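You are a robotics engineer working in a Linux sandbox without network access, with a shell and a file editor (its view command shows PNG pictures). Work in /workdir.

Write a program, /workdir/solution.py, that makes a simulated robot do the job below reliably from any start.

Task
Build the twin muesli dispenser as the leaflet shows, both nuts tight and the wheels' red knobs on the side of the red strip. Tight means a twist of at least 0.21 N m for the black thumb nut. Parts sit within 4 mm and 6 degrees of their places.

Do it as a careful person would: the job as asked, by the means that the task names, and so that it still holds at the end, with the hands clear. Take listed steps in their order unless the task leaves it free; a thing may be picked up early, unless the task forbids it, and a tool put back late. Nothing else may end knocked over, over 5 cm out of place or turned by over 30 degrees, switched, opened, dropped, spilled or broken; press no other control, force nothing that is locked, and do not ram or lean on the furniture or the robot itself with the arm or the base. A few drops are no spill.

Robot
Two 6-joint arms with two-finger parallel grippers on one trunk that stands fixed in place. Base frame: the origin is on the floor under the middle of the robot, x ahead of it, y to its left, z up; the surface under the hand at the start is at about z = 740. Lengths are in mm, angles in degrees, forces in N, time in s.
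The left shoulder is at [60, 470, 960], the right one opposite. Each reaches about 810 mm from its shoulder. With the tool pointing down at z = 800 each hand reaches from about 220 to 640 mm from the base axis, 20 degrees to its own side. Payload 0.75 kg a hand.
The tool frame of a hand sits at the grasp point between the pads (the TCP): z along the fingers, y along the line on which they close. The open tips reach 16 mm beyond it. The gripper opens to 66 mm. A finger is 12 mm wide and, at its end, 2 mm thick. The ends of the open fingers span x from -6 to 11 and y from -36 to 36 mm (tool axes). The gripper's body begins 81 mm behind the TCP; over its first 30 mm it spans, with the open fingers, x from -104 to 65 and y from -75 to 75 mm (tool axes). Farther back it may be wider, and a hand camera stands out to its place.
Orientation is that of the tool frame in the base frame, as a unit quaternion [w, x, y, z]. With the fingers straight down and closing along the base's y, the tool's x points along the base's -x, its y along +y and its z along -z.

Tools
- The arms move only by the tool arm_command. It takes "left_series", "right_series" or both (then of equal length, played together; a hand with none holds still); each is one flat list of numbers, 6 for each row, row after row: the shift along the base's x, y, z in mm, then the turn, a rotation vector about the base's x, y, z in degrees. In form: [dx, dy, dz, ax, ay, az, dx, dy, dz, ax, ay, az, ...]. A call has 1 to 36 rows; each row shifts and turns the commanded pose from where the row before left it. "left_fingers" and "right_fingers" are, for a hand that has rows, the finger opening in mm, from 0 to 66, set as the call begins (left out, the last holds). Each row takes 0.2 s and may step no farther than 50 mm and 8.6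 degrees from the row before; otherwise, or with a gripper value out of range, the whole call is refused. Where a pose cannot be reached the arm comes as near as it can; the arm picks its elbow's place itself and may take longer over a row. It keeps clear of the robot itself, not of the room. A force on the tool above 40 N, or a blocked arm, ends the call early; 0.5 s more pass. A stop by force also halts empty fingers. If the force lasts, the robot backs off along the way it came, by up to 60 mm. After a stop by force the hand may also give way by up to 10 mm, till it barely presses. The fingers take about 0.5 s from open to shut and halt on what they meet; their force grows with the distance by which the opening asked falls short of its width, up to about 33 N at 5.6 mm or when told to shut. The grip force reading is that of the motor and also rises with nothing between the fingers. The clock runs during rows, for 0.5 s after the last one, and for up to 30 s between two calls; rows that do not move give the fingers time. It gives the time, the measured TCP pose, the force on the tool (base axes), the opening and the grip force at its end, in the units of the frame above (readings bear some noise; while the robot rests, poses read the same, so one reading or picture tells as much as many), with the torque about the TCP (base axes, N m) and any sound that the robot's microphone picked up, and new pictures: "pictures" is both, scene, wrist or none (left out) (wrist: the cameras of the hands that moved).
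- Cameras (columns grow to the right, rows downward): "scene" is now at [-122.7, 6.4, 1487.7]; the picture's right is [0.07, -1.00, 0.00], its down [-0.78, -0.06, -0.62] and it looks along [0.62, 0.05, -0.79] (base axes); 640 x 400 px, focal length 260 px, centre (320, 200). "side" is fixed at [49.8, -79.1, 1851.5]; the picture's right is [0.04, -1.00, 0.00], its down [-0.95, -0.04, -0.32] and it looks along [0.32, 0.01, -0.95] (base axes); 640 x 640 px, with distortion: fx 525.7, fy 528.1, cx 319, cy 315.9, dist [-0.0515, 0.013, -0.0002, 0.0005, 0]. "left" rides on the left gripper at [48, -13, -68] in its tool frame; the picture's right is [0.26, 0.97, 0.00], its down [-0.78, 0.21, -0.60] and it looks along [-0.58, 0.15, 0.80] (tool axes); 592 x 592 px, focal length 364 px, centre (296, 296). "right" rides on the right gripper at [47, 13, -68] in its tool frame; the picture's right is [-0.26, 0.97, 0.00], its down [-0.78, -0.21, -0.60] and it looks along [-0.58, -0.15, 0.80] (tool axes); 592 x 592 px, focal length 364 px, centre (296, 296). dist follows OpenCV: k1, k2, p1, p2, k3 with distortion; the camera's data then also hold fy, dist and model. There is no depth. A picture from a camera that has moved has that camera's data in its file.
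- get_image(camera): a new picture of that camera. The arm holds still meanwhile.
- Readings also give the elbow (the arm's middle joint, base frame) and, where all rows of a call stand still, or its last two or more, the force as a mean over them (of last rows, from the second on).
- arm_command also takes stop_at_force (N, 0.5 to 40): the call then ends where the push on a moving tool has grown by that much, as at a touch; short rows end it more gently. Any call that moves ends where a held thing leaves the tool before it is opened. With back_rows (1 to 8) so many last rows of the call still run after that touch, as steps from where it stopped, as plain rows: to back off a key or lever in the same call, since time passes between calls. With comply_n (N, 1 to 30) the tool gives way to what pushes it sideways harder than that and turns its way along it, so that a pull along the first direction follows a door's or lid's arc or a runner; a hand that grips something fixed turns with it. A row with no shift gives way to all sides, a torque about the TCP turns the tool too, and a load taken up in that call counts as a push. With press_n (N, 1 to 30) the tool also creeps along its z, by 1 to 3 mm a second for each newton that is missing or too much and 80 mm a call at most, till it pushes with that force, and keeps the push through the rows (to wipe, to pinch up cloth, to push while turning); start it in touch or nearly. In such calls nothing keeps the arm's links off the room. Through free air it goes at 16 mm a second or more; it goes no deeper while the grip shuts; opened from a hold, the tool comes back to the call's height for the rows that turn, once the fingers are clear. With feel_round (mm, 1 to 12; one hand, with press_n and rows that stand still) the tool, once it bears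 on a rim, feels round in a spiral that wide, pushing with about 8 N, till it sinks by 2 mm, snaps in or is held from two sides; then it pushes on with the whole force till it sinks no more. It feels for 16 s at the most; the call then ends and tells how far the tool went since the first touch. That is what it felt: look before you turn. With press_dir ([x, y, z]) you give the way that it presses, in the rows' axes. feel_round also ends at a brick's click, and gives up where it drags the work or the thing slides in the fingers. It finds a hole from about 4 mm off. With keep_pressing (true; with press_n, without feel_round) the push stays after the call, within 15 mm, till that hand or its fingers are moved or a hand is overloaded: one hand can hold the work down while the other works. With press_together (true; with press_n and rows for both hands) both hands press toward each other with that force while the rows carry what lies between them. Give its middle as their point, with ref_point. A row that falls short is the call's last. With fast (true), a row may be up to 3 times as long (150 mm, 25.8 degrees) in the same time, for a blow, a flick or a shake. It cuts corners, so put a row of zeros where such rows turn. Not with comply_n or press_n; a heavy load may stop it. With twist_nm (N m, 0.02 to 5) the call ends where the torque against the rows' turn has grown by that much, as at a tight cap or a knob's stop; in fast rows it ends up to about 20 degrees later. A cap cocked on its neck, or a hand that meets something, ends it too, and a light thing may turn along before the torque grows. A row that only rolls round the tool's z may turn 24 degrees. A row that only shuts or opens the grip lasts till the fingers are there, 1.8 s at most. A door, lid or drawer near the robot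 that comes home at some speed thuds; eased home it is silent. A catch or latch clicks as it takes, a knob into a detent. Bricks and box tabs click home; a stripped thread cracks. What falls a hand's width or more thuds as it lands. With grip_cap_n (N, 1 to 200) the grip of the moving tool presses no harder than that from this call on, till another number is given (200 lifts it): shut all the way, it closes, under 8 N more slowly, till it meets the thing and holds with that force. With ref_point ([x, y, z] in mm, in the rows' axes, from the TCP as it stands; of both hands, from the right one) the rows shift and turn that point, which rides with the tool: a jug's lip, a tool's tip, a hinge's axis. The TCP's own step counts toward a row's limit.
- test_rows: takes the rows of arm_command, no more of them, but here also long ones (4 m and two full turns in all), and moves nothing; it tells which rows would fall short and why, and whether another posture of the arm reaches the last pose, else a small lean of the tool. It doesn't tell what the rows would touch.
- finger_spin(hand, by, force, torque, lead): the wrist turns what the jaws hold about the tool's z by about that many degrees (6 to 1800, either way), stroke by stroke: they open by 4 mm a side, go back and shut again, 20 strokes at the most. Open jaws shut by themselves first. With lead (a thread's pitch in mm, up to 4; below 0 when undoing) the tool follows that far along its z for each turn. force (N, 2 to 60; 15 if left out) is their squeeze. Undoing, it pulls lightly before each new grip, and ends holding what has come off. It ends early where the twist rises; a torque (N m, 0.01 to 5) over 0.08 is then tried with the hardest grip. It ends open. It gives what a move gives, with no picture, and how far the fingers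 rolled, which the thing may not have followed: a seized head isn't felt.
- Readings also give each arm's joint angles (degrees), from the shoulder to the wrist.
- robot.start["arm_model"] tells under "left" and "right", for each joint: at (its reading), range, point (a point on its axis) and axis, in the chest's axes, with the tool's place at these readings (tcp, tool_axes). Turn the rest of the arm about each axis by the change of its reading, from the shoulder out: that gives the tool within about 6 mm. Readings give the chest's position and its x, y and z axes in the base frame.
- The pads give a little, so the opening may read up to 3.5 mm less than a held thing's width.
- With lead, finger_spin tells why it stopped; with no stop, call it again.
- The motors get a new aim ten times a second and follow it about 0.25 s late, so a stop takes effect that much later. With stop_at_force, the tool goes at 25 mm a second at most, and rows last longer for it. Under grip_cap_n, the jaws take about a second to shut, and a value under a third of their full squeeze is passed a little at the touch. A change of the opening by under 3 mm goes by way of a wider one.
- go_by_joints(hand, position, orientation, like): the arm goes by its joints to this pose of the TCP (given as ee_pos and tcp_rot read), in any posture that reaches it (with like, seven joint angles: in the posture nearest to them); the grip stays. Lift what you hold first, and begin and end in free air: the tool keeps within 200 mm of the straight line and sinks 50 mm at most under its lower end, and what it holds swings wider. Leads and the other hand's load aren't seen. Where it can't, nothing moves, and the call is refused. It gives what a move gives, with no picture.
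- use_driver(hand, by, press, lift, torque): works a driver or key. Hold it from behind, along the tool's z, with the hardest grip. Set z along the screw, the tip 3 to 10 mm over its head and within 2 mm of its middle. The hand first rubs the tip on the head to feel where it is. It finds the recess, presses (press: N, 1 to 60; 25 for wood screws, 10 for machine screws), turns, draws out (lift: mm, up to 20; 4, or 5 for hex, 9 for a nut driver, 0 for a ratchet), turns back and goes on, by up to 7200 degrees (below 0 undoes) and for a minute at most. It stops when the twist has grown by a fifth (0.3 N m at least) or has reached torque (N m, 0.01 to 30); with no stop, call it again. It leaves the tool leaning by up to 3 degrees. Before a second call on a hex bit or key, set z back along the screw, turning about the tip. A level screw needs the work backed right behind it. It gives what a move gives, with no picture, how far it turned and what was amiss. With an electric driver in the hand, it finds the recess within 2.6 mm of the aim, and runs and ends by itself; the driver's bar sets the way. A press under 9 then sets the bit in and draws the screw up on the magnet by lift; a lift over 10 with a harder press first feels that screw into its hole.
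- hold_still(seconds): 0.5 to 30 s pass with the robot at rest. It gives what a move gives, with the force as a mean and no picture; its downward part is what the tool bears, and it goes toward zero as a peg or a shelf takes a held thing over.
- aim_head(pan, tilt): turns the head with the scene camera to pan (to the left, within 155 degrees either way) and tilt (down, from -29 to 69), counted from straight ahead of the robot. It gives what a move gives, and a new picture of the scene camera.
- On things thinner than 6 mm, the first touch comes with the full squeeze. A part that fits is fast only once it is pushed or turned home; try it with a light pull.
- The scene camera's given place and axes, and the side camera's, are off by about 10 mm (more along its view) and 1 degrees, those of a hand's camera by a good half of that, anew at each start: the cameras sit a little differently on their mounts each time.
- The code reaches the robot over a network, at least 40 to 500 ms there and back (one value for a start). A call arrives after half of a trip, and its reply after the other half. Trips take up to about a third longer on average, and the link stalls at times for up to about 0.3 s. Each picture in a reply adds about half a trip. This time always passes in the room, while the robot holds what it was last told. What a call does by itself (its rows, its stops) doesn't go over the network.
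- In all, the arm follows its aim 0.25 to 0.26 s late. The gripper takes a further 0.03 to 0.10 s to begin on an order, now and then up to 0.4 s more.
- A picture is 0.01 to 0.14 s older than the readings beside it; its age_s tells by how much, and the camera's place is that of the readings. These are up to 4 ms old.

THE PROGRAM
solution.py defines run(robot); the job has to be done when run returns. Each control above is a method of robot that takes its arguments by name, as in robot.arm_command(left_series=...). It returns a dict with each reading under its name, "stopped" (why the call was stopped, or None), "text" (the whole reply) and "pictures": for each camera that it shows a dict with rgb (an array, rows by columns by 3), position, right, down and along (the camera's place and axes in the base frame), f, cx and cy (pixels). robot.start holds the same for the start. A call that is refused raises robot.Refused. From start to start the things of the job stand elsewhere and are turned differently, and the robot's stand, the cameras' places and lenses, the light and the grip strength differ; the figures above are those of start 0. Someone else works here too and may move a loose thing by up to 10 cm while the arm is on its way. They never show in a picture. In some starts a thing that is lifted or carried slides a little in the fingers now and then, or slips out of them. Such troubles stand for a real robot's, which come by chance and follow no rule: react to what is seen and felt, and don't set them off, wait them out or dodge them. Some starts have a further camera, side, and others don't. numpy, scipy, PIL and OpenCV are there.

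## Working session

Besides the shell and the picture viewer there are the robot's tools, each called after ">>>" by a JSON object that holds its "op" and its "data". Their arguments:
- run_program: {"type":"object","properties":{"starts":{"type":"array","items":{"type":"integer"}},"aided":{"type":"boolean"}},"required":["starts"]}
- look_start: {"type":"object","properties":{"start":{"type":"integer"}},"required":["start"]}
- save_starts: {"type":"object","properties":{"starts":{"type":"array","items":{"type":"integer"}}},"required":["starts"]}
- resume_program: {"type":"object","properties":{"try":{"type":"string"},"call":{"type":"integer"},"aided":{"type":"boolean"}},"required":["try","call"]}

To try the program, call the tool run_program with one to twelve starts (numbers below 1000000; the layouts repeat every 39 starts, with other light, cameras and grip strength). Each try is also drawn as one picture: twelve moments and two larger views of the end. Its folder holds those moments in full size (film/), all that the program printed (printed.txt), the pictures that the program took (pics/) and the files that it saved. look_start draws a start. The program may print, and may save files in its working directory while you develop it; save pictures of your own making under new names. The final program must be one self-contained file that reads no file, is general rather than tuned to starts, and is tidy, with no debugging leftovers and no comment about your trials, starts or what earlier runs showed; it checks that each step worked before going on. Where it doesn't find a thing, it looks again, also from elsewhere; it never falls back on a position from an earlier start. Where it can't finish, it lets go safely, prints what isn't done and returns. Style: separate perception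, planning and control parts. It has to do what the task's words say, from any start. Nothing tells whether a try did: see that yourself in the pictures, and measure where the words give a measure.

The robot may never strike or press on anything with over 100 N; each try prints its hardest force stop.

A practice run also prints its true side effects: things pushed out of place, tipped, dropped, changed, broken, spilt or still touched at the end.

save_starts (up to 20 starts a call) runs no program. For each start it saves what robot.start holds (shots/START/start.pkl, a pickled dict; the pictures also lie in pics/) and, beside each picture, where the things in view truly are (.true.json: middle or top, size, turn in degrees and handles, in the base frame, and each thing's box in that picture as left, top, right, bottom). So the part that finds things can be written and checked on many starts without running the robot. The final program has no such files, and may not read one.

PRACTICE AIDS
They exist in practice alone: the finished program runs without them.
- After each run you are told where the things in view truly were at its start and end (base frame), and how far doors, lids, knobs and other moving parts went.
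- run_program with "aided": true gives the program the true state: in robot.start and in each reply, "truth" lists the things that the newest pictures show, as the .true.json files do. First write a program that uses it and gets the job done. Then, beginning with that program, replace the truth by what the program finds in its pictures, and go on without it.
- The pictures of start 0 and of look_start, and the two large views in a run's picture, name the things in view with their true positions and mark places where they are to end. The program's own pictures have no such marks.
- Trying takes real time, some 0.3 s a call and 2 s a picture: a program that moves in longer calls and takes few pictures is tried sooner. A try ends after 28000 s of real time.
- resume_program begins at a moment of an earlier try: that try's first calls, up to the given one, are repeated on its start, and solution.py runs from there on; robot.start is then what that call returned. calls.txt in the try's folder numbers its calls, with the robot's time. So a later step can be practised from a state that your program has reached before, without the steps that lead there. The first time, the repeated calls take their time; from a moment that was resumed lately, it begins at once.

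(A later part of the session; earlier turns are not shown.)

```bash
cd /workdir && cat dev/hooks.py dev/scene.py dev/util.py; cat src/40_belief.py
```

```text
# ===== development hooks =====
import pickle, time, traceback, builtins, os, re, io, zlib, base64
np.set_printoptions(linewidth=200, suppress=True, precision=1)
_F = None; _TRUTH = {}
_S = dict(t=0, n=0, truth=[], k=0)
def log(*a):
    builtins.print('[%d %.0fs]' % (_S['n'], _S['t']), *a, file=_F, flush=True)
def print(*a):
    log('PRINT', *a); builtins.print('[%d]' % _S['n'], *a)
_NAMES = {'dispenser base': BASE, 'wooden yoke': YOKE, 'portion cup': CUP, 'black pillar': PILLAR, 'wheel chamber': CHAMBER, 'paddle wheel': WHEEL, 'clear hopper': HOPPER, 'hopper lid': LID, 'black thumb nut': NUT}
class Proxy:
    def __init__(s, robot): s._r = robot; s.start = robot.start; s.Refused = robot.Refused
    def __getattr__(s, name):
        f = getattr(s._r, name)
        def g(**kw):
            _S['n'] += 1
            if _S['t'] > _S['limit']: raise Overtime()
            try: r = f(**kw)
            except Exception as e:
                log('REFUSED', name, e); raise
            _S['t'] = r.get('time', _S['t']); _S['r'] = r
            if r.get('pictures') and 'truth' in r: _S['truth'] = r['truth']; _TRUTH[_S['n']] = r['truth']
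            extra = [l for l in r['text'].split('\n') if not re.match(r'(left_|right_|time:|chest|head pan|truth|(left|right) joints allow)', l) and l.strip()]
            if extra or r.get('stopped'): log('TEXT', name, ' / '.join(extra)[:400], '| stopped:', r.get('stopped'))
            if any('heard' in l for l in extra): builtins.print('[%d]' % _S['n'], [l for l in extra if 'heard' in l])
            return r
        return g
def _ids():
    ids = {('kind', k.name): k for k in KINDS}; ids.update({('shape', k.name): k.shape for k in KINDS})
    ids.update({('step', i): s for i, s in enumerate(STEPS)})
    ids.update({('class', n): c for n, c in globals().items() if isinstance(c, type) and c.__module__ == Kind.__module__})
    return ids
def _dump(job):
    ids = {id(v): k for k, v in _ids().items()}; ids[id(job.robot)] = ('robot',)
    for a in job.arms.values(): ids[id(a.reply)] = ('reply',)
    for a in job.arms.values():
        if a.picture is not None: ids[id(a.picture)] = ('none',)
    class P(pickle.Pickler):
        def persistent_id(s, o): return ids.get(id(o))
    b = io.BytesIO(); P(b).dump(job); open('state%03d.bin' % _S['n'], 'wb').write(zlib.compress(b.getvalue()))
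def _load(data, robot):
    ids = _ids(); ids.update({('robot',): robot, ('reply',): robot and robot.start, ('none',): None})
    class U(pickle.Unpickler):
        def persistent_load(s, k): return ids[k]
    return U(io.BytesIO(zlib.decompress(data))).load()
def _overlay(W, hand, picture, things, name):
    view = W.view(picture, hand.camera); im = picture['rgb'][..., ::-1].copy()
    for t in things:
        T = t.seen_from(hand.camera)[0]; o = Outline(view, t.shape, T, W.around(t, hand.camera))
        if len(o) < 3: continue
        o.search(T, 3); w = o.misfit(T, 1.2)[1] / o.weights
        for p, k in zip(view.project(carry(T, o.points)), w): cv2.circle(im, tuple(np.rint(p * 4).astype(int)), 3, (0, 255, 0) if k > .3 else (0, 0, 255), -1, cv2.LINE_AA, 2)
    cv2.imwrite(name, im, [cv2.IMWRITE_JPEG_QUALITY, 85])
_correct = Belief.correct
def correct(self, node, camera, s):
    if isinstance(node, Thing) and s.edges: _S.setdefault('c', []).append('%s%s %.2f/%d/%.0f' % ('*' if node.held() else '', node.kind.name[:3], s.support, s.edges, s.surprise))
    return _correct(self, node, camera, s)
Belief.correct = correct
_wider = World.sight_wider
def sight_wider(self, view, camera, thing, sighting, *a):
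    r = _wider(self, view, camera, thing, sighting, *a)
    if r is not sighting: _S.setdefault('c', []).append('WIDE(%.2f)' % (sighting.support if sighting else 0))
    return r
World.sight_wider = sight_wider
_ml = World.measure_landmark
def measure_landmark(self, view, camera, thing, *a):
    m = thing.misses; r = _ml(self, view, camera, thing, *a)
    if thing.misses > m: _S.setdefault('c', []).append('MISS:%s%d' % (thing.kind.name[:3], thing.misses))
    return r
World.measure_landmark = measure_landmark
_look = World.look
def look(self, hand, picture, *a, **kw):
    _S['c'] = []; t0 = time.process_time(); seen = _look(self, hand, picture, *a, **kw); load = self.load(hand); txt = ''
    if load:
        g = _S.get('goal')
        if g is not None and np.linalg.norm((g() - load.placement())[:2, 3]) < 15: txt += ' off%s' % step_between(g(), load.placement())
        if _S.get('grip') is not None: txt += ' inhand%s' % step_between(pose(PAD), load.local @ _S['grip'].tool @ pose(PAD))
    elif _S.get('thing') is not None and _S.get('grip') is not None:
        th = _S['thing']
        if th.parent is None or th.kind is NUT: txt += ' togo%s' % step_between(hand.placement() @ pose(PAD), th.placement() @ _S['grip'].tool @ pose(PAD))
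        if th.kind is NUT and th.parent is self.base: txt += ' h %.2f base %s' % (th.local[2, 3] - NUT_SEAT, np.r_[self.base.local[:2, 3], heading(self.base.local[:, 0])])
    log(' look', hand.name[0], ' '.join(_S['c']), txt, 'F%s' % np.array(_S['r'][hand.name + '_wrist_force']).round(), 'op', hand.opening, 'unsure %s' % [t.kind.name for t in self.unsure()] if self.unsure() else '', '%.1fs' % (time.process_time() - t0))
    _overlay(self, hand, picture, set(seen) | ({load} if load else set()) | {t for t in (a[0] if a else ()) if t is not None and t.located}, 'o%03d.jpg' % _S['n'])
    return seen
World.look = look
_glimpse = World.glimpse
def glimpse(self, picture):
    un = self.unsure(); _glimpse(self, picture)
    log('GLIMPSE', ['%s %s %.0f' % (t.kind.name, t.centre().round(), lean(t.local)) if t.located else t.kind.name + ' NONE' for t in un])
    if len(un) < 6: log('  TRUE', [(t['name'], t['centre'], t['yaw'], t['tilt']) for t in _S['truth'] if _NAMES.get(t['name']) in [u.kind for u in un]])
World.glimpse = glimpse
_pick = pick
def pick(arm, thing, grip):
    _S.update(thing=thing, grip=grip, goal=None); T = grip.tool
    log('PICK', thing.kind.name, arm.hand.name, thing.centre(), 'lean %.0f' % lean(thing.placement()), 'tilt %.0f' % (180 - lean(thing.placement() @ T)), 'drop', grip.drop, 'q', arm.hand.joints)
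    return _pick(arm, thing, grip)
_init = Insertion.__init__
def init(self, arm, goal, turn):
    _init(self, arm, goal, turn); _S.update(goal=self.target)
Insertion.__init__ = init
_press = Insertion.press
def press(self, height, pace, by_way_of=()):
    _press(self, height, pace, by_way_of); log('  PRESS', self.thing.kind.name, 'to %.1f %s -> h %.1f' % (height, 'circles' if by_way_of else '', self.height()), self.gaps()[:, 2] if self.goal.step else '')
Insertion.press = press
_confirm = Job.confirm
def confirm(self, thing, goal):
    log('PLACED', thing.kind.name, 'table' if goal.step is None else '', step_between(goal.placement(), thing.placement())); _S.update(thing=None, goal=None)
    return _confirm(self, thing, goal)
Job.confirm = confirm
_tighten = Tightening.run
def tighten(self):
    arm, nut, stroke = self.arm, self.nut, self.stroke
    _S.update(thing=nut, grip=stroke.grip, goal=None); log('TIGHTEN', arm.hand.name, 'tilt %.0f' % (180 - lean(stroke.grip.tool)), 'angle', stroke.angle, 'q', arm.hand.joints)
    _tighten(self); _S.update(thing=None); builtins.print('[%d] twists' % _S['n'], ' '.join('%.2f' % t for t in self.twists[-4:]))
Tightening.run = tighten
_screw = Arm.screw
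def screw(self, axis, angle, **kw):
    q = self.hand.joints
    if _S.get('yaws') and self.twist() > 0.1: kw['picture'] = True
    r = _screw(self, axis, angle, **kw)
    yaw = [t['yaw'] for t in _S['truth'] if 'nut' in t['name'] and np.linalg.norm(np.array(t['centre']) - axis[:3, 3]) < 50] if kw.get('picture') else ''
    log('  SCREW %.0f -> roll %.1f twist %.2f' % (angle, self.hand.joints[5] - q[5], self.twist()), 'op', self.hand.opening, yaw)
    return r
Arm.screw = screw
_print = print
def print(m):
    if m.startswith('Not done'): m = m[:60] + '...'
    if _S.get('last') != m: _print(m[:110])
    _S['last'] = m
class Overtime(BaseException): pass
_S['limit'] = 2100
def _dumping(name):
    f = getattr(Job, name)
    def g(self, *a):
        log('STATE', name, *map(str, a)); _dump(self); return f(self, *a)
    setattr(Job, name, g)
for _n in 'install', 'fasten', 'clear_hands': _dumping(_n)
_prep = Planner.preparation
def preparation(self, agenda, settled):
    t0 = time.process_time(); r = _prep(self, agenda, settled)
    log('PREPARE', r[0] and (r[0].kind.name, r[0].centre(), r[1].local[:3, 3]), '%.0fs' % (time.process_time() - t0)); return r
Planner.preparation = preparation
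_learn = Servo.learn
_SERVO = []
def learn(self, errors, ways):
    _SERVO.append((_S['n'], self.linkage.senses[0], errors, ways, self.learned.copy())); return _learn(self, errors, ways)
Servo.learn = learn
_run = run
def run(robot):
    global _F
    _F = open('log.txt', 'w'); t0 = time.time()
    try: _run(Proxy(robot))
    except (Exception, Overtime) as e:
        log('EXC', traceback.format_exc()); builtins.print('EXC', repr(e))
    pickle.dump(_SERVO, open('servo.pkl', 'wb')); pickle.dump(_TRUTH, open('truth.pkl', 'wb'))
    builtins.print('calls', _S['n'], 'sim %.0f real %.0f cpu %.0f' % (_S['t'], time.time() - t0, time.process_time()))
from t_mock import *
def scene(k):
    S=pickle.load(open(f'/workdir/shots/{k}/start.pkl','rb'))
    W=World(S)
    for t in truth_of(k):
        th=[x for x in W.all(NAMES[t['name']]) if not x.located][0];th.local=truth_pose(t);th.located=th.sure=True
    lf=W.all(LEAFLET)[0];x,y,a=LF.get(k,(max([640]+[t.local[0,3]+65 for t in W.things if t.located and abs(t.local[1,3])<230]),0,0));lf.local=pose((x,y,740),about(2,a));lf.located=lf.sure=True
    for th in W.things:
        if not th.located: th.local=pose((600,520*(1 if W.all(th.kind)[0].local[1,3]<0 else -1),740))@th.kind.rests[0];th.located=th.sure=True
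    W.extent=[t.centre() for t in W.things]
    return W,Planner(W),Agenda(W)
def table(site):
    for h in site.hands:
        for g,grip in enumerate(site.grips):
            s=site.strains[h][g].min()
            if np.isfinite(s): print(h.name,g,carry(grip.tool,PAD).round(),'tilt %.0f'%(180-lean(grip.tool)),'strain %.1f'%s,'best %.1f'%site.best(h,g)[0])
import pickle,glob,sys,time
from lib import *
np.set_printoptions(linewidth=200,suppress=True,precision=2)
NAMES={'dispenser base':BASE,'wooden yoke':YOKE,'portion cup':CUP,'black pillar':PILLAR,'wheel chamber':CHAMBER,'paddle wheel':WHEEL,'clear hopper':HOPPER,'hopper lid':LID,'black thumb nut':NUT}
def truth_pose(t):
    n=NAMES[t['name']].name;T=pose((*t['centre'][:2],740),about(2,t['yaw']))
    return T@pose({'wheel':(0,10,18.4),'base':(0,.7,0)}.get(n,(0,0,0)))
def report(W,truth):
    out=[]
    for th in W.things:
        c=[truth_pose(t) for t in truth if NAMES[t['name']] is th.kind]
        if not c: continue
        if not th.located: out.append(th.kind.name+':NONE');continue
        P=th.placement();T=min(c,key=lambda T:np.linalg.norm((T-P)[:2,3]));p=th.kind.yaw_period(np.eye(4))
        B=[truth_pose(t) for t in truth if t['name']=='dispenser base'][0];off=(W.base.placement()-B)[:2,3]
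        d=np.linalg.norm((P-T)[:2,3]-off);e=wrapped(heading(P[:,0])-heading(T[:,0]),p) if p else 0
        if not th.sure or d>5 or abs(e)>3: out.append('%s%s %.0f/%.0f°'%('' if th.sure else '?',th.kind.name,d,e))
    return out
def wrapped(a,p=360.): return (a+p/2)%p-p/2
# ---------------------------------------------------------------------------
# Perception: one Kalman filter over the things' poses and the arms' errors
# ---------------------------------------------------------------------------

class Belief:
    """The joint uncertainty of all members. Each has a slot in it and can be nudged."""

    def __init__(self):
        self.covariance = np.zeros((0, 0))
        self.members = []

    def enrol(self, member, spreads):
        first = len(self.covariance)
        self.covariance = block_diag(self.covariance, np.diag(np.square(spreads)))
        self.members.append(member)
        return slice(first, len(self.covariance))

    def blank(self):
        return np.zeros((6, len(self.covariance)))

    def correct(self, node, camera, sighting):
        """Takes in what a camera's picture tells of a node."""
        applied = np.zeros(len(self.covariance))
        for _ in range(3):
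            expected, slopes = node.seen_from(camera)
            shared = self.covariance @ slopes.T
            gain = shared @ np.linalg.inv(np.eye(6) + sighting.information @ slopes @ shared)
            surprise = step_between(expected, sighting.placement) + slopes @ applied
            change = gain @ (sighting.information @ surprise + sighting.pull)
            for member in self.members:
                member.nudge((change - applied)[member.slot])
            applied = change
        self.covariance -= gain @ sighting.information @ shared.T
        self.covariance = (self.covariance + self.covariance.T) / 2


class Frame:
    """A member of the belief that has a placement, and slopes that tell how it moves with each number."""

    def seen_from(self, other):
        """The pose in another frame, and its slopes."""
        if other is None:
            return self.placement(), self.slopes()
        here, there = self.placement(), other.placement()
        slopes = self.slopes() - lever(here[:3, 3] - there[:3, 3]) @ other.slopes()
        return inverse(there) @ here, both(there[:3, :3].T) @ slopes

    def doubt(self, other):
        """The covariance of the pose in another frame."""
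        slopes = self.seen_from(other)[1]
        return slopes @ self.belief.covariance @ slopes.T


class Node(Frame):
    """A frame with an uncertain pose in its parent's frame, or in the robot's if it has no parent."""

    def __init__(self, belief, local, spreads, parent=None):
        self.belief, self.local, self.parent = belief, local, parent
        self.slot = belief.enrol(self, spreads)

    def nudge(self, step):
        self.local = nudged(self.local, step)

    def placement(self):
        return self.local if self.parent is None else self.parent.placement() @ self.local

    def slopes(self):
        if self.parent is None:
            slopes, above = self.belief.blank(), np.eye(4)
        else:
            above = self.parent.placement()
            slopes = lever(above[:3, :3] @ self.local[:3, 3]) @ self.parent.slopes()
        slopes[:, self.slot] = both(above[:3, :3])
        return slopes

    def attach(self, parent):
        """From now on rides with this parent, from where it is."""
        change = np.eye(len(self.belief.covariance))
        self.local, change[self.slot] = self.seen_from(parent)
        self.parent = parent
        self.belief.covariance = change @ self.belief.covariance @ change.T

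    def relabel(self, twin):
        """Takes another frame of the same body for its own."""
        change = np.eye(len(self.belief.covariance))
        change[self.slot, self.slot] = lever(self.local[:3, :3] @ twin[:3, 3])
        self.local = self.local @ twin
        self.belief.covariance = change @ self.belief.covariance @ change.T

    def reset(self, local, spreads, parent=None):
        self.local, self.parent = local, parent
        self.belief.covariance[self.slot] = self.belief.covariance[:, self.slot] = 0
        self.loosen(spreads)

    def loosen(self, spreads, frame=None):
        """Adds doubt along and about the axes of a frame that is given in the parent's."""
        mixing = np.eye(6) if frame is None else lever(self.local[:3, 3] - frame[:3, 3]) @ both(frame[:3, :3])
        self.belief.covariance[self.slot, self.slot] += mixing @ np.diag(np.square(spreads)) @ mixing.T

    def settle(self, local, spreads):
        """Takes in that the node must lie near this pose in its parent's frame."""
        self.belief.correct(self, self.parent, Sighting(local, np.diag(np.square(spreads) ** -1.0), np.zeros(6)))


class Hand(Frame):
    """Where a tool truly is: its joints' readings, with their offsets, the arm's sag and stand, and a rest."""

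    OFFSETS, SAG, STAND, REST = slice(0, 6), slice(6, 12), slice(12, 15), slice(15, 21)
    SPREADS = np.array([1.0, 1.2, 1.5, 3.0, 3.0, 3.0, 0, 0.05, 0.08, 0.3, 0.5, 0, 2.0, 2.0, 2.0] +
                       [0.5] * 3 + [0.13] * 3)
    UPPER_ARM, FOREARM = link_shape(42, 306), link_shape(36, 300)

    def __init__(self, belief, name, start):
        side = 1 if name == "right" else -1
        self.belief, self.name, self.linkage = belief, name, Linkage(side)
        self.errors = np.zeros(len(self.SPREADS))
        self.slot = belief.enrol(self, self.SPREADS)
        self.gripper = gripper_shape(side)
        self.mounts = []
        self.read(start)
        self.last_joints = self.joints
        self.camera = Node(belief, self.mounts[0], np.zeros(6), self)
        self.camera.loosen((3.5, 3.5, 8.0, 0.4, 0.4, 0.4), self.camera.local)

    def read(self, reply):
        """Takes the joints from the tool's reading, or from the camera's finer one if there is a picture."""
        rotation = Rotation.from_quat(np.roll(reply[f"{self.name}_tcp_rot"], -1)).as_matrix()
        tool = pose(reply[f"{self.name}_ee_pos"], rotation)
        picture = (reply.get("pictures") or {}).get(self.name)
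        if picture is not None:
            self.mounts.append(inverse(tool) @ stated_pose(picture))
            steps = [step_between(self.mounts[0], mount) for mount in self.mounts]
            tool = stated_pose(picture) @ inverse(nudged(self.mounts[0], np.mean(steps, 0)))
        self.joints, self.opening = self.linkage.joints(tool), reply[f"{self.name}_opening"]

    def jaws(self, opening=None):
        return jaws_shape(round(self.opening if opening is None else opening))

    def bodies(self, joints, opening=None):
        """The shapes and poses of the jaws, the gripper, the forearm and the upper arm."""
        tool, points = self.tool(joints), self.linkage.links(joints + self.bias(joints))[1]
        return [(self.jaws(opening), tool), (self.gripper, tool),
                (self.FOREARM, pointing(points[2], points[3])), (self.UPPER_ARM, pointing(points[1], points[2]))]

    def nudge(self, step):
        self.errors += step

    def bias(self, joints):
        return self.errors[self.OFFSETS] + self.errors[self.SAG] * self.linkage.loads(joints)

    def tool(self, joints):
        tool = self.linkage.tool(joints + self.bias(joints))
        return nudged(shifted(tool, self.errors[self.STAND]), self.errors[self.REST])

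    def placement(self):
        return self.tool(self.joints)

    def slopes(self):
        jacobian = self.linkage.jacobian(self.joints + self.bias(self.joints))
        slopes = self.belief.blank()
        slopes[:, self.slot] = np.c_[jacobian, jacobian * self.linkage.loads(self.joints), np.eye(6, 3), np.eye(6)]
        return slopes

    def joints_for(self, tools):
        """The readings at which the tool truly has this pose, or roughly each of many poses."""
        bare = np.array(tools)
        bare[..., :3, 3] -= self.errors[self.STAND] + self.errors[self.REST][:3]
        bare[..., :3, :3] = turn(-self.errors[self.REST][3:]) @ bare[..., :3, :3]
        joints = self.linkage.joints(bare)
        if joints.ndim > 1:
            return joints - self.bias(self.joints)
        return joints - self.bias(joints - self.errors[self.OFFSETS])

    def forget(self):
        """The unexplained rest of the error fades as the posture changes."""
        kept = 0.98 * math.exp(-np.linalg.norm(self.joints - self.last_joints) / 40)
        rest = slice(self.slot.start + self.REST.start, self.slot.stop)
        covariance = self.belief.covariance
        covariance[rest] *= kept
        covariance[:, rest] *= kept
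        covariance[rest, rest] += np.diag((1 - kept ** 2) * self.SPREADS[self.REST] ** 2)
        self.errors[self.REST] *= kept
        self.last_joints = self.joints
```

```bash
cd /workdir && for s in 12 11 47; do echo "=== $s"; grep -n "TIGHTEN\|twists\|PRINT" runs/016_start$s/log.txt | head -20; done; awk '/TIGHTEN/{c++} c==2' runs/016_start12/log.txt | cut -c1-210 | head -90
```

```text
=== 12
105:[94 394s] TIGHTEN left tilt 0 angle 288 q [ -34.1   35.3   68.2    0.2   78.4 -143.7]
201:[188 710s] TIGHTEN right tilt 0 angle 288 q [  42.9   47.6   46.1   -0.3   84.5 -149.8]
276:[262 970s] PRINT Setback: the right arm cannot reach its aim.
279:[263 972s] PRINT Setback: there is no free way for the right arm.
287:[263 972s] PRINT Not done: the nut at +135 mm along the base, the chamber at ...
=== 11
133:[117 495s] TIGHTEN right tilt 24 angle 104 q [ 28.7  59.2  26.5  23.5  83.2 -62.4]
258:[241 956s] PRINT Setback: the nut is no longer where it was.
265:[249 992s] TIGHTEN right tilt 16 angle 24 q [  37.5   52.    40.1   -1.6   72.3 -163.9]
308:[290 1102s] TIGHTEN left tilt 0 angle 288 q [ -30.6   50.3   41.5    1.8   86.3 -124.2]
516:[480 1892s] PRINT The dispenser is built.
=== 47
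111:[100 379s] TIGHTEN left tilt 8 angle 160 q [-47.1  56.6  29.1  12.1  94.5 -83.1]
225:[212 725s] TIGHTEN right tilt 0 angle 288 q [  33.3   33.    72.6   -0.5   73.5 -146.3]
454:[432 1407s] PRINT The dispenser is built.
[188 710s] TIGHTEN right tilt 0 angle 288 q [  42.9   47.6   46.1   -0.3   84.5 -149.8]
[189 713s]  look r bas 0.87/163/1 yok 0.86/166/3 cup 0.70/72/0 nut 0.68/92/0 cha 0.84/80/1  togo[  0.1   0.3 -25.    0.   -0.1  -0. ] h 7.79 base [478.7  41.9 -90.2] F[11. 10.  0.] op 45.3  0.5s
[190 716s]  look r bas 0.85/166/1 cup 0.77/69/0 yok 0.82/127/1 nut 0.63/93/0 cha 0.70/45/0  togo[-0.4 -0.1 -0.7 -0.1  0.1  0. ] h 7.68 base [478.7  41.9 -90.2] F[ 7.  6. -0.] op 45.3  0.3s
[191 718s]  look r bas 0.86/165/1 cup 0.74/68/0 yok 0.82/127/0 nut 0.74/60/1 cha 0.72/60/0  togo[-0.5 -0.2 -0.8 -0.   0.3 -0.1] h 7.73 base [478.7  42.1 -90.2] F[0. 0. 0.] op 28.0  0.6s
[192 727s]   SCREW 250 -> roll 249.2 twist 0.02 op 27.4 [-73.0]
[192 727s]  look r bas 0.71/32/2 cha 0.84/144/1 hop 1.02/104/1 yok 0.98/38/2 nut 0.67/58/1  togo[   4.5   -2.5   -1.2   -0.9    0.6 -110.7] h 6.85 base [478.6  42.  -90.2] F[12. 13. -2.] op 27.4  0.6s
[193 730s]   SCREW 38 -> roll 38.2 twist -0.00 op 27.4 [-111.0]
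[193 730s]  look r bas 0.96/18/1 lid 0.83/153/2 yok 0.98/43/2 nut 0.73/58/0 whe 0.76/58/0 cha 0.74/28/0  togo[  2.4  -3.1  -1.2  -0.7   1.1 -72.5] h 6.68 base [478.4  42.1 -90.1] F[  3.   2. -16.] op 27.4  0.6s
[196 744s]  look r bas 0.85/160/3 cup 0.74/69/2 yok 0.83/124/5 nut 0.65/93/3 cha 0.63/48/0  togo[-0.1  1.  -1.3  0.2 -0.2 -0.2] h 6.72 base [477.7  41.9 -90.4] F[-4. -5. -2.] op 45.7  0.7s
[197 747s]  look r bas 0.84/163/1 cup 0.77/69/1 yok 0.82/125/1 nut 0.66/61/2 cha 0.76/63/0  togo[ 0.  -0.2 -2.1  0.1 -0.1 -0.2] h 6.71 base [477.7  41.8 -90.4] F[7. 7. 4.] op 28.1  0.6s
[198 756s]   SCREW 250 -> roll 249.3 twist 0.03 op 26.9 [6.0]
[198 756s]  look r bas 0.65/32/2 cha 0.85/138/1 hop 1.03/112/2 yok 0.98/38/1 nut 0.73/58/1  togo[   4.2   -2.5   -2.6   -0.6    0.3 -111. ] h 5.85 base [477.5  41.8 -90.6] F[11. 10. -2.] op 26.9  0.8s
[199 760s]   SCREW 39 -> roll 37.8 twist 0.02 op 26.8 [-32.0]
[199 760s]  look r bas 0.96/19/1 lid 0.83/151/1 yok 0.98/42/1 nut 0.72/59/0 whe 0.78/59/0 cha 0.71/27/0  togo[  2.2  -2.9  -2.5  -0.5   0.2 -73.1] h 5.72 base [477.4  41.8 -90.6] F[ 8.  7. -4.] op 26.8  0.7s
[202 774s]  look r bas 0.86/154/1 cup 0.73/66/2 yok 0.82/119/1 nut 0.60/93/1 cha 0.57/38/0  togo[ 1.1  0.7  0.4  0.3 -0.2  0. ] h 5.74 base [477.5  41.7 -90.5] F[-0. -0. -2.] op 46.0  0.7s
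[203 776s]  look r bas 0.85/157/0 cup 0.75/67/1 yok 0.82/120/1 nut 0.72/60/1 cha 0.67/61/1  togo[ 1.3 -0.  -0.1  0.3 -0.2 -0. ] h 5.74 base [477.5  41.7 -90.6] F[4. 3. 0.] op 28.4  0.8s
[204 786s]   SCREW 250 -> roll 249.0 twist 0.01 op 28.4 [81.0]
[204 786s]  look r bas 0.65/32/2 cha 0.87/138/1 hop 1.00/118/1 nut 0.71/60/2 yok 0.98/37/2  togo[   3.4   -0.7   -0.4   -0.5    0.3 -111. ] h 4.88 base [477.1  41.7 -90.8] F[ 8.  6. -3.] op 28.4  0.6s
[205 789s]   SCREW 39 -> roll 37.9 twist 0.05 op 28.4 [43.0]
[205 789s]  look r bas 0.96/17/0 lid 0.85/155/1 yok 0.99/37/0 nut 0.72/60/1 whe 0.76/66/0 cha 0.69/23/1  togo[  2.5  -0.8  -0.2  -0.4   0.4 -73. ] h 4.76 base [477.1  41.7 -90.7] F[ 8.  6. -8.] op 28.4  0.6s
[208 803s]  look r bas 0.84/168/1 cup 0.75/67/1 yok 0.83/127/1 nut 0.61/93/1 cha 0.62/37/0  togo[ 0.3 -1.2 -1.4 -0.1 -0.   0.1] h 4.74 base [477.2  41.6 -90.7] F[7. 7. 1.] op 45.7  0.6s
[209 805s]  look r bas 0.85/161/0 cup 0.75/68/1 yok 0.83/124/1 nut 0.69/62/0 cha 0.52/52/0  togo[-0.2 -0.2 -1.4  0.   0.1  0.1] h 4.74 base [477.2  41.5 -90.8] F[10.  7.  1.] op 28.3  0.6s
[210 814s]   SCREW 250 -> roll 249.1 twist 0.04 op 28.2 [153.0]
[210 814s]  look r bas 0.78/46/1 cha 0.89/134/1 hop 0.97/124/1 yok 0.99/38/1 nut 0.70/61/1  togo[   4.    -1.9   -1.6   -1.1    0.1 -110.6] h 3.86 base [477.   41.6 -90.8] F[13. 13. -4.] op 28.2  0.6s
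[211 817s]   SCREW 38 -> roll 37.7 twist 0.02 op 28.2 [115.0]
[211 817s]  look r bas 0.91/32/1 lid 0.82/153/1 yok 0.97/41/0 nut 0.76/59/1 whe 0.79/73/1 cha 0.64/19/0  togo[  2.3  -2.2  -1.5  -1.1   0.1 -72.6] h 3.70 base [477.2  41.6 -90.8] F[ 6.  8. -8.] op 28.2  0.9s
[214 832s]  look r bas 0.86/173/2 cup 0.73/68/1 yok 0.83/127/1 nut 0.61/92/0 cha 0.50/39/0  togo[-0.   0.8 -3.   0.2 -0.   0.2] h 3.66 base [477.1  41.5 -90.7] F[-1. -0. -1.] op 46.4  0.8s
[215 834s]  look r bas 0.84/174/18 cup 0.75/68/2 yok 0.82/120/3 nut 0.61/93/1 cha 0.57/26/0  togo[ 0.1  0.5 -1.2  0.1 -0.   0. ] h 3.64 base [477.2  41.5 -90.7] F[-4. -4. -2.] op 46.4  0.4s
[216 837s]  look r bas 0.86/174/0 cup 0.74/70/1 yok 0.83/125/3 nut 0.69/62/2 cha 0.64/47/0  togo[-0.  -0.2 -1.8  0.1  0.1  0.2] h 3.63 base [477.2  41.4 -90.7] F[5. 4. 1.] op 27.5  0.8s
[217 846s]   SCREW 250 -> roll 248.7 twist 0.06 op 26.6 [-129.0]
[217 846s]  look r bas 0.80/45/1 cha 0.89/133/0 hop 0.96/121/1 yok 0.99/38/0 nut 0.74/58/1  togo[   3.9   -2.2   -2.3   -1.5    0.1 -110.6] h 2.76 base [477.1  41.5 -90.8] F[12.  9. -1.] op 26.6  0.8s
[218 849s]   SCREW 39 -> roll 38.1 twist 0.04 op 26.6 [-167.0]
[218 849s]  look r bas 0.92/33/1 lid 0.83/154/1 yok 0.97/41/1 nut 0.73/59/0 whe 0.81/71/1 cha 0.57/18/0  togo[  2.2  -2.4  -2.3  -1.6   0.2 -72.2] h 2.62 base [477.2  41.7 -90.8] F[11.  9. -7.] op 26.6  0.7s
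[221 864s]  look r bas 0.85/176/2 cup 0.77/70/0 yok 0.82/126/1 nut 0.64/93/1 cha 0.57/21/0  togo[-0.1 -1.2 -1.9  0.2 -0.2  0. ] h 2.61 base [477.2  41.6 -90.8] F[ 3.  3. -0.] op 45.8  0.7s
[222 866s]  look r WIDE(0.56) bas 0.86/175/1 cup 0.77/69/1 yok 0.82/125/4 nut 0.62/93/3  togo[-0.4 -1.4 -0.4 -0.2  0.2  0.1] h 2.62 base [476.3  40.6 -90.7] F[-1. -1. -1.] op 45.8  2.4s
[223 871s]  look r bas 0.84/178/10 cup 0.79/68/0 yok 0.83/120/1 nut 0.68/63/0 cha 0.63/43/0  togo[ 0.8 -0.2 -1.4 -0.1  0.1  0.1] h 2.60 base [477.2  41.3 -90.7] F[5. 4. 0.] op 28.8  0.8s
[224 880s]   SCREW 250 -> roll 248.8 twist 0.05 op 28.7 [-55.0]
[224 880s]  look r bas 0.73/46/4 cha 0.91/138/1 hop 0.97/137/1 nut 0.68/64/0 yok 0.98/38/1  togo[   3.4   -1.1   -1.8   -1.6   -0.3 -110.8] h 1.76 base [476.8  41.4 -91. ] F[ 6.  6. -4.] op 28.7  0.6s
[225 883s]   SCREW 39 -> roll 37.7 twist 0.06 op 28.7 [-93.0]
[225 883s]  look r bas 0.93/31/4 lid 0.83/154/1 nut 0.65/66/0 yok 0.98/38/1 whe 0.80/81/1  togo[  2.4  -1.2  -1.9  -1.8  -0.7 -73.1] h 1.65 base [476.4  41.5 -91.2] F[10.  9. -2.] op 28.7  0.7s
[228 897s]  look r bas 0.84/177/2 cup 0.76/69/1 yok 0.83/130/3 nut 0.60/92/2  togo[ 0.2 -1.8 -4.5 -0.1  0.2 -0.1] h 1.57 base [476.2  41.3 -91.2] F[7. 6. 1.] op 45.7  0.7s
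[229 900s]  look r bas 0.85/160/6 cup 0.76/66/1 yok 0.82/114/4 nut 0.58/93/1 cha 0.61/16/0  togo[ 1.1  0.8  2.1  0.1 -0.4 -0.1] h 1.59 base [476.1  41.2 -91.2] F[ 0.  0. -1.] op 45.7  0.7s
[230 902s]  look r bas 0.84/178/4 cup 0.77/70/1 yok 0.82/130/5 nut 0.59/93/2 cha 0.64/18/0  togo[-1.8 -0.8 -3.2 -0.2  0.3 -0.1] h 1.59 base [476.1  41.2 -91.2] F[-1. -2. -0.] op 45.7  0.4s
[231 905s]  look r bas 0.86/163/8 cup 0.76/66/1 yok 0.83/115/2 nut 0.57/92/0 cha 0.63/16/0  togo[ 1.   1.5  0.7  0.3 -0.3  0.3] h 1.60 base [476.1  41.2 -91.2] F[-4. -4. -1.] op 45.7  0.5s
[232 908s]  look r bas 0.86/166/1 cup 0.77/65/1 yok 0.83/115/1 nut 0.69/60/0 cha 0.65/22/0  togo[ 1.3  0.1  0.4  0.1 -0.2  0.2] h 1.60 base [476.   41.2 -91.2] F[6. 5. 1.] op 28.2  0.5s
[233 916s]   SCREW 250 -> roll 249.0 twist 0.08 op 28.3 [16.0]
[233 916s]  look r bas 0.80/45/1 hop 0.98/142/1 cha 0.92/123/1 yok 0.99/38/1 nut 0.66/60/0  togo[   3.1   -0.6   -0.    -1.5    0.  -110.3] h 0.73 base [475.9  41.2 -91.3] F[ 4.  4. -7.] op 28.3  0.6s
[234 919s]   SCREW 38 -> roll 37.9 twist 0.02 op 28.3 [-23.0]
[234 919s]  look r bas 0.94/34/1 lid 0.84/146/4 yok 0.98/36/1 nut 0.70/61/0 whe 0.81/85/1 cha 0.56/17/0  togo[  2.5  -0.5  -0.   -1.7  -0.1 -72.2] h 0.59 base [476.1  41.3 -91.3] F[13. 10. -4.] op 28.3  0.6s
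[237 933s]  look r bas 0.86/175/2 cup 0.75/68/1 yok 0.83/126/1 nut 0.65/92/0 cha 0.62/19/0  togo[ 1.4 -1.4 -2.9  0.1 -0.2  0.3] h 0.59 base [476.1  41.1 -91.2] F[4. 3. 0.] op 45.9  0.7s
[238 936s]  look r bas 0.85/176/2 cup 0.75/67/1 yok 0.84/125/2 nut 0.67/92/1 cha 0.64/16/0  togo[-1.4  0.4 -1.5 -0.3  0.3  0.3] h 0.58 base [476.1  41.1 -91.3] F[3. 4. 1.] op 45.9  0.4s
[239 938s]  look r bas 0.87/177/1 cup 0.76/68/0 yok 0.82/123/1 nut 0.74/61/0 cha 0.59/17/1  togo[-0.9 -0.1 -1.6 -0.3  0.2  0.3] h 0.58 base [475.8  40.9 -91.3] F[-6. -6. -1.] op 28.0  0.6s
[240 941s]   SCREW 38 -> roll 37.9 twist 0.03 op 27.2 [-58.0]
[240 941s]  look r bas 0.79/192/4 yok 0.84/130/3 cha 0.75/186/0 cup 0.73/39/0 nut 0.70/58/0  togo[-0.5  2.  -1.5  0.6  0.3 37.8] h 0.45 base [476.   40.7 -91.3] F[-7. -8.  0.] op 27.2  0.6s
[241 944s]   SCREW 10 -> roll 9.8 twist 0.05 op 27.5 
[242 945s]   SCREW 10 -> roll 9.8 twist 0.05 op 27.0 
[243 946s]   SCREW 10 -> roll 9.4 twist 0.05 op 26.9 
[244 947s]   SCREW 10 -> roll 9.4 twist 0.01 op 27.0 
[245 949s]   SCREW 10 -> roll 9.7 twist 0.05 op 27.0 
[246 950s]   SCREW 10 -> roll 9.2 twist 0.05 op 27.0 
[247 951s]   SCREW 10 -> roll 9.2 twist 0.03 op 27.0 
[248 952s]   SCREW 10 -> roll 9.3 twist 0.03 op 27.0 
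[249 954s]   SCREW 10 -> roll 9.5 twist 0.03 op 27.0 
[250 955s]   SCREW 10 -> roll 9.7 twist 0.00 op 27.0 
[251 956s]   SCREW 10 -> roll 9.5 twist -0.03 op 27.0 
[252 958s]   SCREW 10 -> roll 9.4 twist -0.01 op 26.9 
[253 959s]   SCREW 10 -> roll 9.5 twist 0.04 op 27.1 
[254 960s]   SCREW 10 -> roll 9.4 twist 0.09 op 26.6 
[255 961s]   SCREW 10 -> roll 9.0 twist 0.05 op 26.5 
[256 963s]   SCREW 10 -> roll 8.8 twist 0.09 op 26.5 
[257 964s]   SCREW 10 -> roll 7.2 twist 0.25 op 26.7 
[258 965s]   SCREW 4 -> roll 2.0 twist 0.30 op 26.7 
[259 966s]   SCREW 4 -> roll 1.9 twist 0.28 op 26.7 
[260 967s]   SCREW 4 -> roll 1.4 twist 0.36 op 26.7 
[261 968s]   SCREW 4 -> roll 1.4 twist 0.37 op 26.6 
[262 970s] PRINT Setback: the right arm cannot reach its aim.
[262 970s] STATE clear_hands
[263 972s] TEXT arm_command right hand out of reach, approached as far as the arm can: row 6 (row 6: the arm is stretched; short by 3.0 mm and 0.0 degrees) | stopped: None
[263 972s] PRINT Setback: there is no free way for the right arm.
[263 972s] STATE clear_hands
[263 972s] STATE clear_hands
[263 972s] STATE clear_hands
[263 972s] STATE clear_hands
[263 972s] STATE clear_hands
[263 972s] STATE clear_hands
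[263 972s] STATE clear_hands
[263 972s] PRINT Not done: the nut at +135 mm along the base, the chamber at ...
```

```bash
cd /workdir && ls runs/016_start12 | grep -v "^o\|^state" ; sed -n 238,264p runs/016_start12/calls.txt | cut -c1-300; ls runs/016_start12/pics | tail -5; awk '/TIGHTEN/{c++} c==1' runs/016_start11/log.txt | cut -c1-190 | tail -62
```

```text
calls.txt
film
film.png
log.txt
pics
printed.txt
servo.pkl
solution.py
truth.pkl
238 935.9 s arm_command
239 938.5 s arm_command
240 941.4 s arm_command
241 943.5 s arm_command
242 944.8 s arm_command
243 946.0 s arm_command
244 947.3 s arm_command
245 948.6 s arm_command
246 949.9 s arm_command
247 951.2 s arm_command
248 952.5 s arm_command
249 953.7 s arm_command
250 954.9 s arm_command
251 956.2 s arm_command
252 957.5 s arm_command
253 958.7 s arm_command
254 959.9 s arm_command
255 961.2 s arm_command
256 962.6 s arm_command
257 963.8 s arm_command
258 964.8 s arm_command
259 965.9 s arm_command
260 966.9 s arm_command
261 968.0 s arm_command
262 969.8 s arm_command
263 971.9 s arm_command
282_right.png
283_right.json
283_right.png
284_right.json
284_right.png
[187 758s]   SCREW 104 -> roll 122.6 twist -0.13 op 27.0 [-123.0]
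[187 758s]  look r pil 0.91/38/0 hop 0.97/121/2 yok 0.79/58/9 nut 0.76/62/2  togo[  3.3  -3.3   1.6   0.1  -0.1 103.9] h 3.73 base [559.5  51.5  92.4] F[-9. -9. -1.] op 27.0  0.6s
[189 767s]  look r bas 0.81/79/3 yok 0.89/250/8 hop 0.94/123/1 pil 0.95/61/0 nut 0.74/99/2 cha 0.79/105/0 nut 0.86/47/0  togo[ 0.4  1.1  4.6  0.2 -0.2  0.1] h 3.76 base [559.2  51.4  92.4] F
[190 770s]  look r bas 0.78/77/4 yok 0.88/249/6 hop 0.97/124/0 pil 0.93/61/1 nut 0.73/100/2 cha 0.78/106/0 nut 0.83/47/0  togo[ 0.5  1.1  4.5  0.2 -0.2  0.2] h 3.80 base [559.2  51.4  92.4] 
[191 773s]  look r bas 0.75/82/5 yok 0.88/251/19 hop 0.97/124/0 pil 0.95/61/0 nut 0.75/100/2 cha 0.78/105/0 nut 0.87/46/0  togo[ 1.7  1.7  4.4  0.2 -0.4  0.1] h 3.83 base [559.2  51.4  92.4]
[192 776s]  look r bas 0.85/97/4 yok 0.87/256/19 hop 0.94/125/0 pil 0.94/60/1 nut 0.74/97/1 cha 0.77/109/0 nut 0.84/44/0  togo[-0.   0.9 -2.   0.1 -0.1  0.1] h 3.85 base [559.2  51.4  92.4] 
[193 778s]  look r bas 0.84/78/3 yok 0.89/224/9 hop 0.95/125/0 pil 0.93/59/0 nut 0.79/66/1  togo[ 0.2  1.  -2.4  0.1 -0.1  0.1] h 3.88 base [559.3  51.6  92.4] F[-1.  0.  0.] op 28.2  0.6s
[194 783s]   SCREW 104 -> roll 121.1 twist -0.03 op 28.2 [134.0]
[194 783s]  look r pil 0.90/36/0 hop 0.93/136/1 yok 0.82/64/9 nut 0.72/65/2  togo[  3.2  -3.4  -2.5   0.5  -0.4 103.7] h 3.47 base [559.2  51.2  92.3] F[-9. -8.  2.] op 28.2  0.5s
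[196 791s]  look r bas 0.82/75/3 yok 0.90/253/8 hop 0.95/124/2 pil 0.94/61/0 nut 0.66/99/1 cha 0.77/105/0 nut 0.81/47/0  togo[ 0.2  0.6  2.2  0.2 -0.3  0.1] h 3.50 base [559.   51.1  92.3] F
[197 794s]  look r bas 0.76/68/9 yok 0.90/253/3 hop 0.99/125/2 pil 0.89/60/5 nut 0.67/99/3 cha 0.78/107/0 nut 0.86/46/0  togo[ 0.6  0.3  1.9  0.1 -0.1 -0.3] h 3.54 base [559.1  51.1  92.4] F
[198 797s]  look r bas 0.81/66/2 yok 0.90/226/7 hop 0.95/124/1 pil 0.93/60/0 nut 0.80/66/1  togo[ 0.2  0.2 -0.6  0.1 -0.  -0.2] h 3.57 base [559.1  51.4  92.3] F[ 2.  0. -0.] op 28.9  0.5s
[199 802s]   SCREW 104 -> roll 121.6 twist -0.09 op 28.9 [30.0]
[199 802s]  look r pil 0.93/36/0 hop 0.94/135/0 yok 0.80/62/9 nut 0.74/67/3  togo[  2.7  -3.2  -0.7   0.3  -0.2 103.5] h 3.14 base [559.1  51.3  92.3] F[ -8. -10.  -0.] op 28.9  0.5s
[201 810s]  look r bas 0.86/81/3 yok 0.92/265/6 hop 0.96/126/1 pil 0.93/53/0 nut 0.72/94/4 cha 0.78/106/1 nut 0.82/40/0  togo[-0.5 -0.5 -7.2 -0.2  0.4 -0.2] h 3.17 base [559.1  51.2  92.3] F
[202 813s]  look r bas 0.67/73/11 yok 0.89/257/24 hop 0.95/125/1 pil 0.93/59/2 nut 0.69/97/13 cha 0.76/110/0 nut 0.83/41/0  togo[-0.7  0.4 -3.6  0.   0.1  0. ] h 3.20 base [559.2  51.2  92.3
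[203 816s]  look r bas 0.70/68/7 hop 0.98/123/1 pil 0.94/61/2 nut 0.72/99/12 cha 0.78/105/0 nut 0.78/43/0  togo[-0.6  0.1  1.8  0.  -0.1  0.1] h 3.17 base [559.1  51.2  92.3] F[ 7.  4. -0.] 
[204 819s]  look r bas 0.75/68/2 yok 0.88/217/9 hop 0.98/125/0 pil 0.95/60/0 nut 0.78/62/0  togo[ 0.3 -0.5  1.6  0.  -0.1 -0.2] h 3.19 base [559.2  51.2  92.2] F[-3. -1.  0.] op 27.0  0.6s
[205 824s]   SCREW 104 -> roll 121.7 twist -0.06 op 27.0 [-77.0]
[205 824s]  look r bas 0.96/23/2 pil 0.93/38/2 hop 0.95/126/2 yok 0.70/52/1 nut 0.73/61/10  togo[  2.1  -2.8   1.7  -0.1   0.  103.4] h 2.66 base [559.5  51.2  92.3] F[-8. -8.  3.] op 27.0  
[207 832s]  look r bas 0.82/75/3 yok 0.90/251/5 hop 0.96/124/1 pil 0.94/60/0 nut 0.66/98/1 cha 0.79/101/0 nut 0.86/41/0  togo[-1.7  1.7 -1.5  0.   0.1  0.4] h 2.66 base [559.   51.3  92.4] F
[208 835s]  look r bas 0.72/102/7 yok 0.89/255/4 hop 0.98/126/0 pil 0.95/61/1 nut 0.67/99/3 cha 0.79/106/0 nut 0.81/47/0  togo[ 2.4 -0.6  1.3 -0.  -0.2 -0. ] h 2.66 base [559.   51.3  92.4] 
[209 838s]  look r bas 0.72/106/5 yok 0.89/256/20 hop 0.95/125/0 pil 0.92/59/0 nut 0.65/97/1 cha 0.79/108/0 nut 0.87/46/0  togo[ 1.9 -0.  -2.   0.1 -0.3 -0.2] h 2.67 base [559.1  51.3  92.4]
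[210 840s]  look r bas 0.74/78/4 yok 0.87/253/24 hop 0.96/124/1 pil 0.93/60/0 nut 0.66/97/3 cha 0.78/105/0 nut 0.83/44/0  togo[-0.5 -0.3 -0.7 -0.1  0.2  0.1] h 2.68 base [559.1  51.3  92.4] 
[211 843s]  look r bas 0.67/94/4 yok 0.84/223/14 hop 0.95/125/2 pil 0.94/60/2 nut 0.74/64/9  togo[ 0.2 -0.8 -1.3  0.1  0.  -0.2] h 2.63 base [559.   50.8  92.3] F[-12.  -6.  -0.] op 28.4  0.
[212 848s]   SCREW 104 -> roll 121.2 twist -0.04 op 28.3 [179.0]
[212 848s]  look r bas 0.96/22/2 pil 0.91/37/1 hop 0.96/141/2 yok 0.80/58/8 nut 0.73/64/7  togo[  1.8  -2.6  -1.8   0.5   0.4 103.6] h 2.13 base [559.2  51.1  92.3] F[-2. -1.  6.] op 28.3  0
[214 856s]  look r bas 0.81/76/5 yok 0.91/243/6 hop 0.93/123/1 pil 0.95/62/0 nut 0.75/99/0 cha 0.80/106/0 nut 0.81/41/0  togo[-1.7  2.   3.3  0.  -0.   0.4] h 2.14 base [559.   51.2  92.4] F
[215 859s]  look r bas 0.76/108/4 yok 0.89/256/9 hop 0.96/125/0 pil 0.93/59/2 nut 0.73/97/1 cha 0.78/107/0 nut 0.83/47/0  togo[ 1.5 -1.7 -1.3  0.1 -0.1 -0.1] h 2.15 base [559.   51.2  92.4] 
[216 862s]  look r bas 0.74/91/5 yok 0.87/247/4 hop 0.95/124/0 pil 0.92/61/1 nut 0.77/99/1 cha 0.80/106/0 nut 0.84/47/0  togo[ 1.7 -0.   3.3 -0.  -0.2  0.2] h 2.15 base [558.9  51.3  92.4] F
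[217 864s]  look r bas 0.72/86/3 yok 0.88/250/10 hop 0.94/123/0 pil 0.95/61/0 nut 0.78/99/1 cha 0.78/108/0 nut 0.84/47/0  togo[ 1.   0.3  3.1  0.3 -0.3  0.1] h 2.16 base [558.9  51.3  92.4] 
[218 867s]  look r bas 0.77/89/3 yok 0.90/220/20 hop 0.99/125/0 pil 0.95/61/1 nut 0.83/69/1  togo[ 0.2  1.1  2.8  0.5 -0.3  0.2] h 2.17 base [558.7  51.5  92.4] F[-10.  -6.  -1.] op 28.7  0.
[219 872s]   SCREW 104 -> roll 121.4 twist -0.06 op 28.7 [75.0]
[219 872s]  look r bas 0.88/24/2 pil 0.93/40/2 hop 0.97/110/4 yok 0.64/48/9 nut 0.81/67/1  togo[  3.1  -3.    2.8   0.9  -0.2 104.1] h 1.78 base [559.   51.5  92.4] F[-10.  -9.   6.] op 28.7
[221 880s]  look r bas 0.79/89/12 yok 0.91/248/5 hop 0.91/123/1 pil 0.94/61/1 nut 0.67/99/0 cha 0.78/108/0 nut 0.86/40/0  togo[-1.4  1.8  1.4  0.2 -0.4  0.5] h 1.79 base [558.5  52.   92.4] 
[222 884s]  look r WIDE(0.57) bas 0.73/75/3 yok 0.89/257/3 hop 0.93/125/12 pil 0.93/57/1 nut 0.65/96/0 cha 0.76/107/2 nut 0.81/47/0  togo[ 1.  -2.6 -1.5 -0.1  0.3 -0.3] h 1.80 base [559.4  5
[223 887s]  look r bas 0.74/75/6 yok 0.89/255/29 hop 0.96/124/0 pil 0.93/59/0 nut 0.64/97/7 cha 0.79/105/0 nut 0.84/46/0  togo[ 0.9 -1.3 -1.   0.2 -0.2 -0.4] h 1.83 base [559.4  50.8  92.4] 
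[224 890s]  look r bas 0.71/77/4 yok 0.89/216/14 hop 0.94/124/0 pil 0.94/61/2 nut 0.78/61/5  togo[ 0.2 -1.6 -0.4 -0.3  0.2 -0.3] h 1.78 base [559.1  50.7  92.4] F[10.  6.  5.] op 27.4  0.8s
[225 894s]   SCREW 104 -> roll 121.8 twist -0.08 op 27.0 [-32.0]
[225 894s]  look r bas 0.95/22/2 pil 0.89/36/2 hop 0.96/145/2 yok 0.76/53/4 nut 0.76/62/3  togo[  0.9  -2.5  -0.7   0.3   1.  103.5] h 1.34 base [559.3  51.2  92.4] F[-11.  -9.   4.] op 27.0
[227 903s]  look r bas 0.78/87/4 yok 0.90/247/3 hop 0.94/123/1 pil 0.95/61/0 nut 0.76/99/1 cha 0.80/106/0 nut 0.79/44/0  togo[-1.8  0.1  2.4  0.1 -0.2  0.1] h 1.37 base [558.9  51.1  92.5] F
[228 906s]  look r bas 0.76/84/3 yok 0.91/252/5 hop 0.95/123/0 pil 0.93/61/0 nut 0.78/98/3 cha 0.79/106/0 nut 0.85/47/0  togo[ 0.8 -0.5  0.6  0.1  0.1 -0. ] h 1.41 base [558.8  51.1  92.5] F
[229 909s]  look r bas 0.76/82/3 yok 0.90/223/4 hop 0.96/125/0 pil 0.95/60/0 nut 0.82/63/1  togo[ 0.3 -0.4 -0.3  0.3  0.1 -0.3] h 1.44 base [558.5  51.2  92.4] F[-13.  -7.  -0.] op 28.0  0.8
[230 914s]   SCREW 104 -> roll 121.3 twist -0.07 op 28.2 [-135.0]
[230 914s]  look r bas 0.89/24/1 pil 0.91/37/1 hop 0.95/132/1 yok 0.83/54/5 nut 0.75/64/1  togo[  2.1  -2.8  -0.3   0.6  -0.  103.3] h 1.02 base [558.8  51.3  92.4] F[-10. -10.   2.] op 28.2
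[232 923s]  look r bas 0.70/77/9 hop 0.98/125/1 pil 0.89/60/2 cup 0.74/16/0 nut 0.56/97/17 cha 0.79/106/0 nut 0.79/41/0  togo[-2.3 -0.8 -2.8  0.   0.2  0. ] h 0.89 base [558.5  51.1  92.4] F
[233 926s]  look r WIDE(0.39) bas 0.55/75/1 hop 0.78/123/5 pil 0.80/61/16 MISS:nut1  togo[-0.5  1.7 -2.6 -0.4  0.5  0.1] h 0.85 base [559.5  53.7  92.3] F[-7. -4. -0.] op 46.2  1.5s
[234 930s]  look r bas 0.73/82/3 yok 0.81/250/9 hop 0.95/124/7 pil 0.65/61/6 nut 0.58/98/11 cha 0.76/105/1 nut 0.80/42/0  togo[-2.2 -1.3  1.7  0.1  0.  -0.1] h 0.78 base [559.   53.   92.4] 
[235 934s]  look r bas 0.73/84/4 yok 0.91/251/9 hop 0.97/125/2 pil 0.89/61/10 nut 0.64/98/2 cha 0.79/106/0 nut 0.82/43/0  togo[-1.6 -1.3  1.8 -0.1  0.4 -0.1] h 0.81 base [558.9  52.5  92.4] 
[236 936s]  look r bas 0.71/78/3 yok 0.89/225/10 hop 0.91/126/0 pil 0.92/61/6 nut 0.80/65/0  togo[ 0.3 -1.9 -0.3  0.2  0.3 -0.2] h 0.80 base [559.4  52.2  92.5] F[1. 1. 0.] op 28.9  0.8s
[237 942s]   SCREW 101 -> roll 116.9 twist 0.07 op 28.4 [138.0]
[237 942s]  look r bas 0.97/22/3 pil 0.93/37/1 hop 0.92/136/3 yok 0.78/48/5 nut 0.73/65/0  togo[ 0.1 -2.4 -0.5  1.2  0.9 99.9] h 0.44 base [559.7  51.4  92.3] F[ -9. -10.  -0.] op 28.4  0.6s
[239 950s]  look r bas 0.66/70/14 hop 0.96/124/1 pil 0.90/52/4 cup 0.75/27/0 nut 0.59/93/7 cha 0.79/108/0 nut 0.80/39/0  togo[-2.3 -2.4 -6.3 -0.5  0.3  0. ] h 0.36 base [559.1  51.1  92.5] F
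[240 953s]  look r bas 0.68/69/4 hop 0.93/127/15 pil 0.89/55/2 cup 0.65/29/0 MISS:nut1 cha 0.76/105/2 nut 0.80/39/1  togo[-2.1 -0.6 -7.3 -0.2  0.8  0.2] h 0.37 base [559.1  50.9  92.5] F[-5.
[241 956s]  look r bas 0.67/80/3 hop 0.98/123/4 pil 0.89/60/2 MISS:nut2 cha 0.77/105/1 nut 0.83/47/1  togo[-1.  -0.1 -0.  -0.1  0.3 -0.2] h 0.37 base [559.2  50.9  92.5] F[-8. -4. -2.] op 46
[241 956s] PRINT Setback: the nut is no longer where it was.
[241 956s] STATE clear_hands
[246 972s]  look l bas 0.74/365/1 yok 0.86/405/7 hop 0.88/301/1 cup 0.78/100/1 lid 0.71/118/1  togo[  99.2 -226.4 -134.1    9.2  -30.2  149.9] h 0.36 base [559.1  50.6  92.5] F[ 2. -2. -0.] 
[248 983s]  look r bas 0.78/425/6 yok 0.90/396/5 hop 0.90/194/1 cup 0.81/95/0 lid 0.92/109/0  togo[ 119.4  -10.  -103.8   13.1   -2.8   32.3] h 0.36 base [559.2  50.4  92.5] F[6. 6. 2.] op 6
[248 983s] PREPARE None 2s
[248 983s] STATE fasten the nut at -135 mm along the base
[249 992s]  look r bas 0.82/160/8 yok 0.87/149/15 MISS:cup1 cha 0.91/137/1 whe 0.82/127/5 nut 0.71/76/3 lid 0.70/17/0  togo[   3.5   -0.2  -31.7   24.4   40.3 -106.4] h 0.47 base [559.4  50.
```

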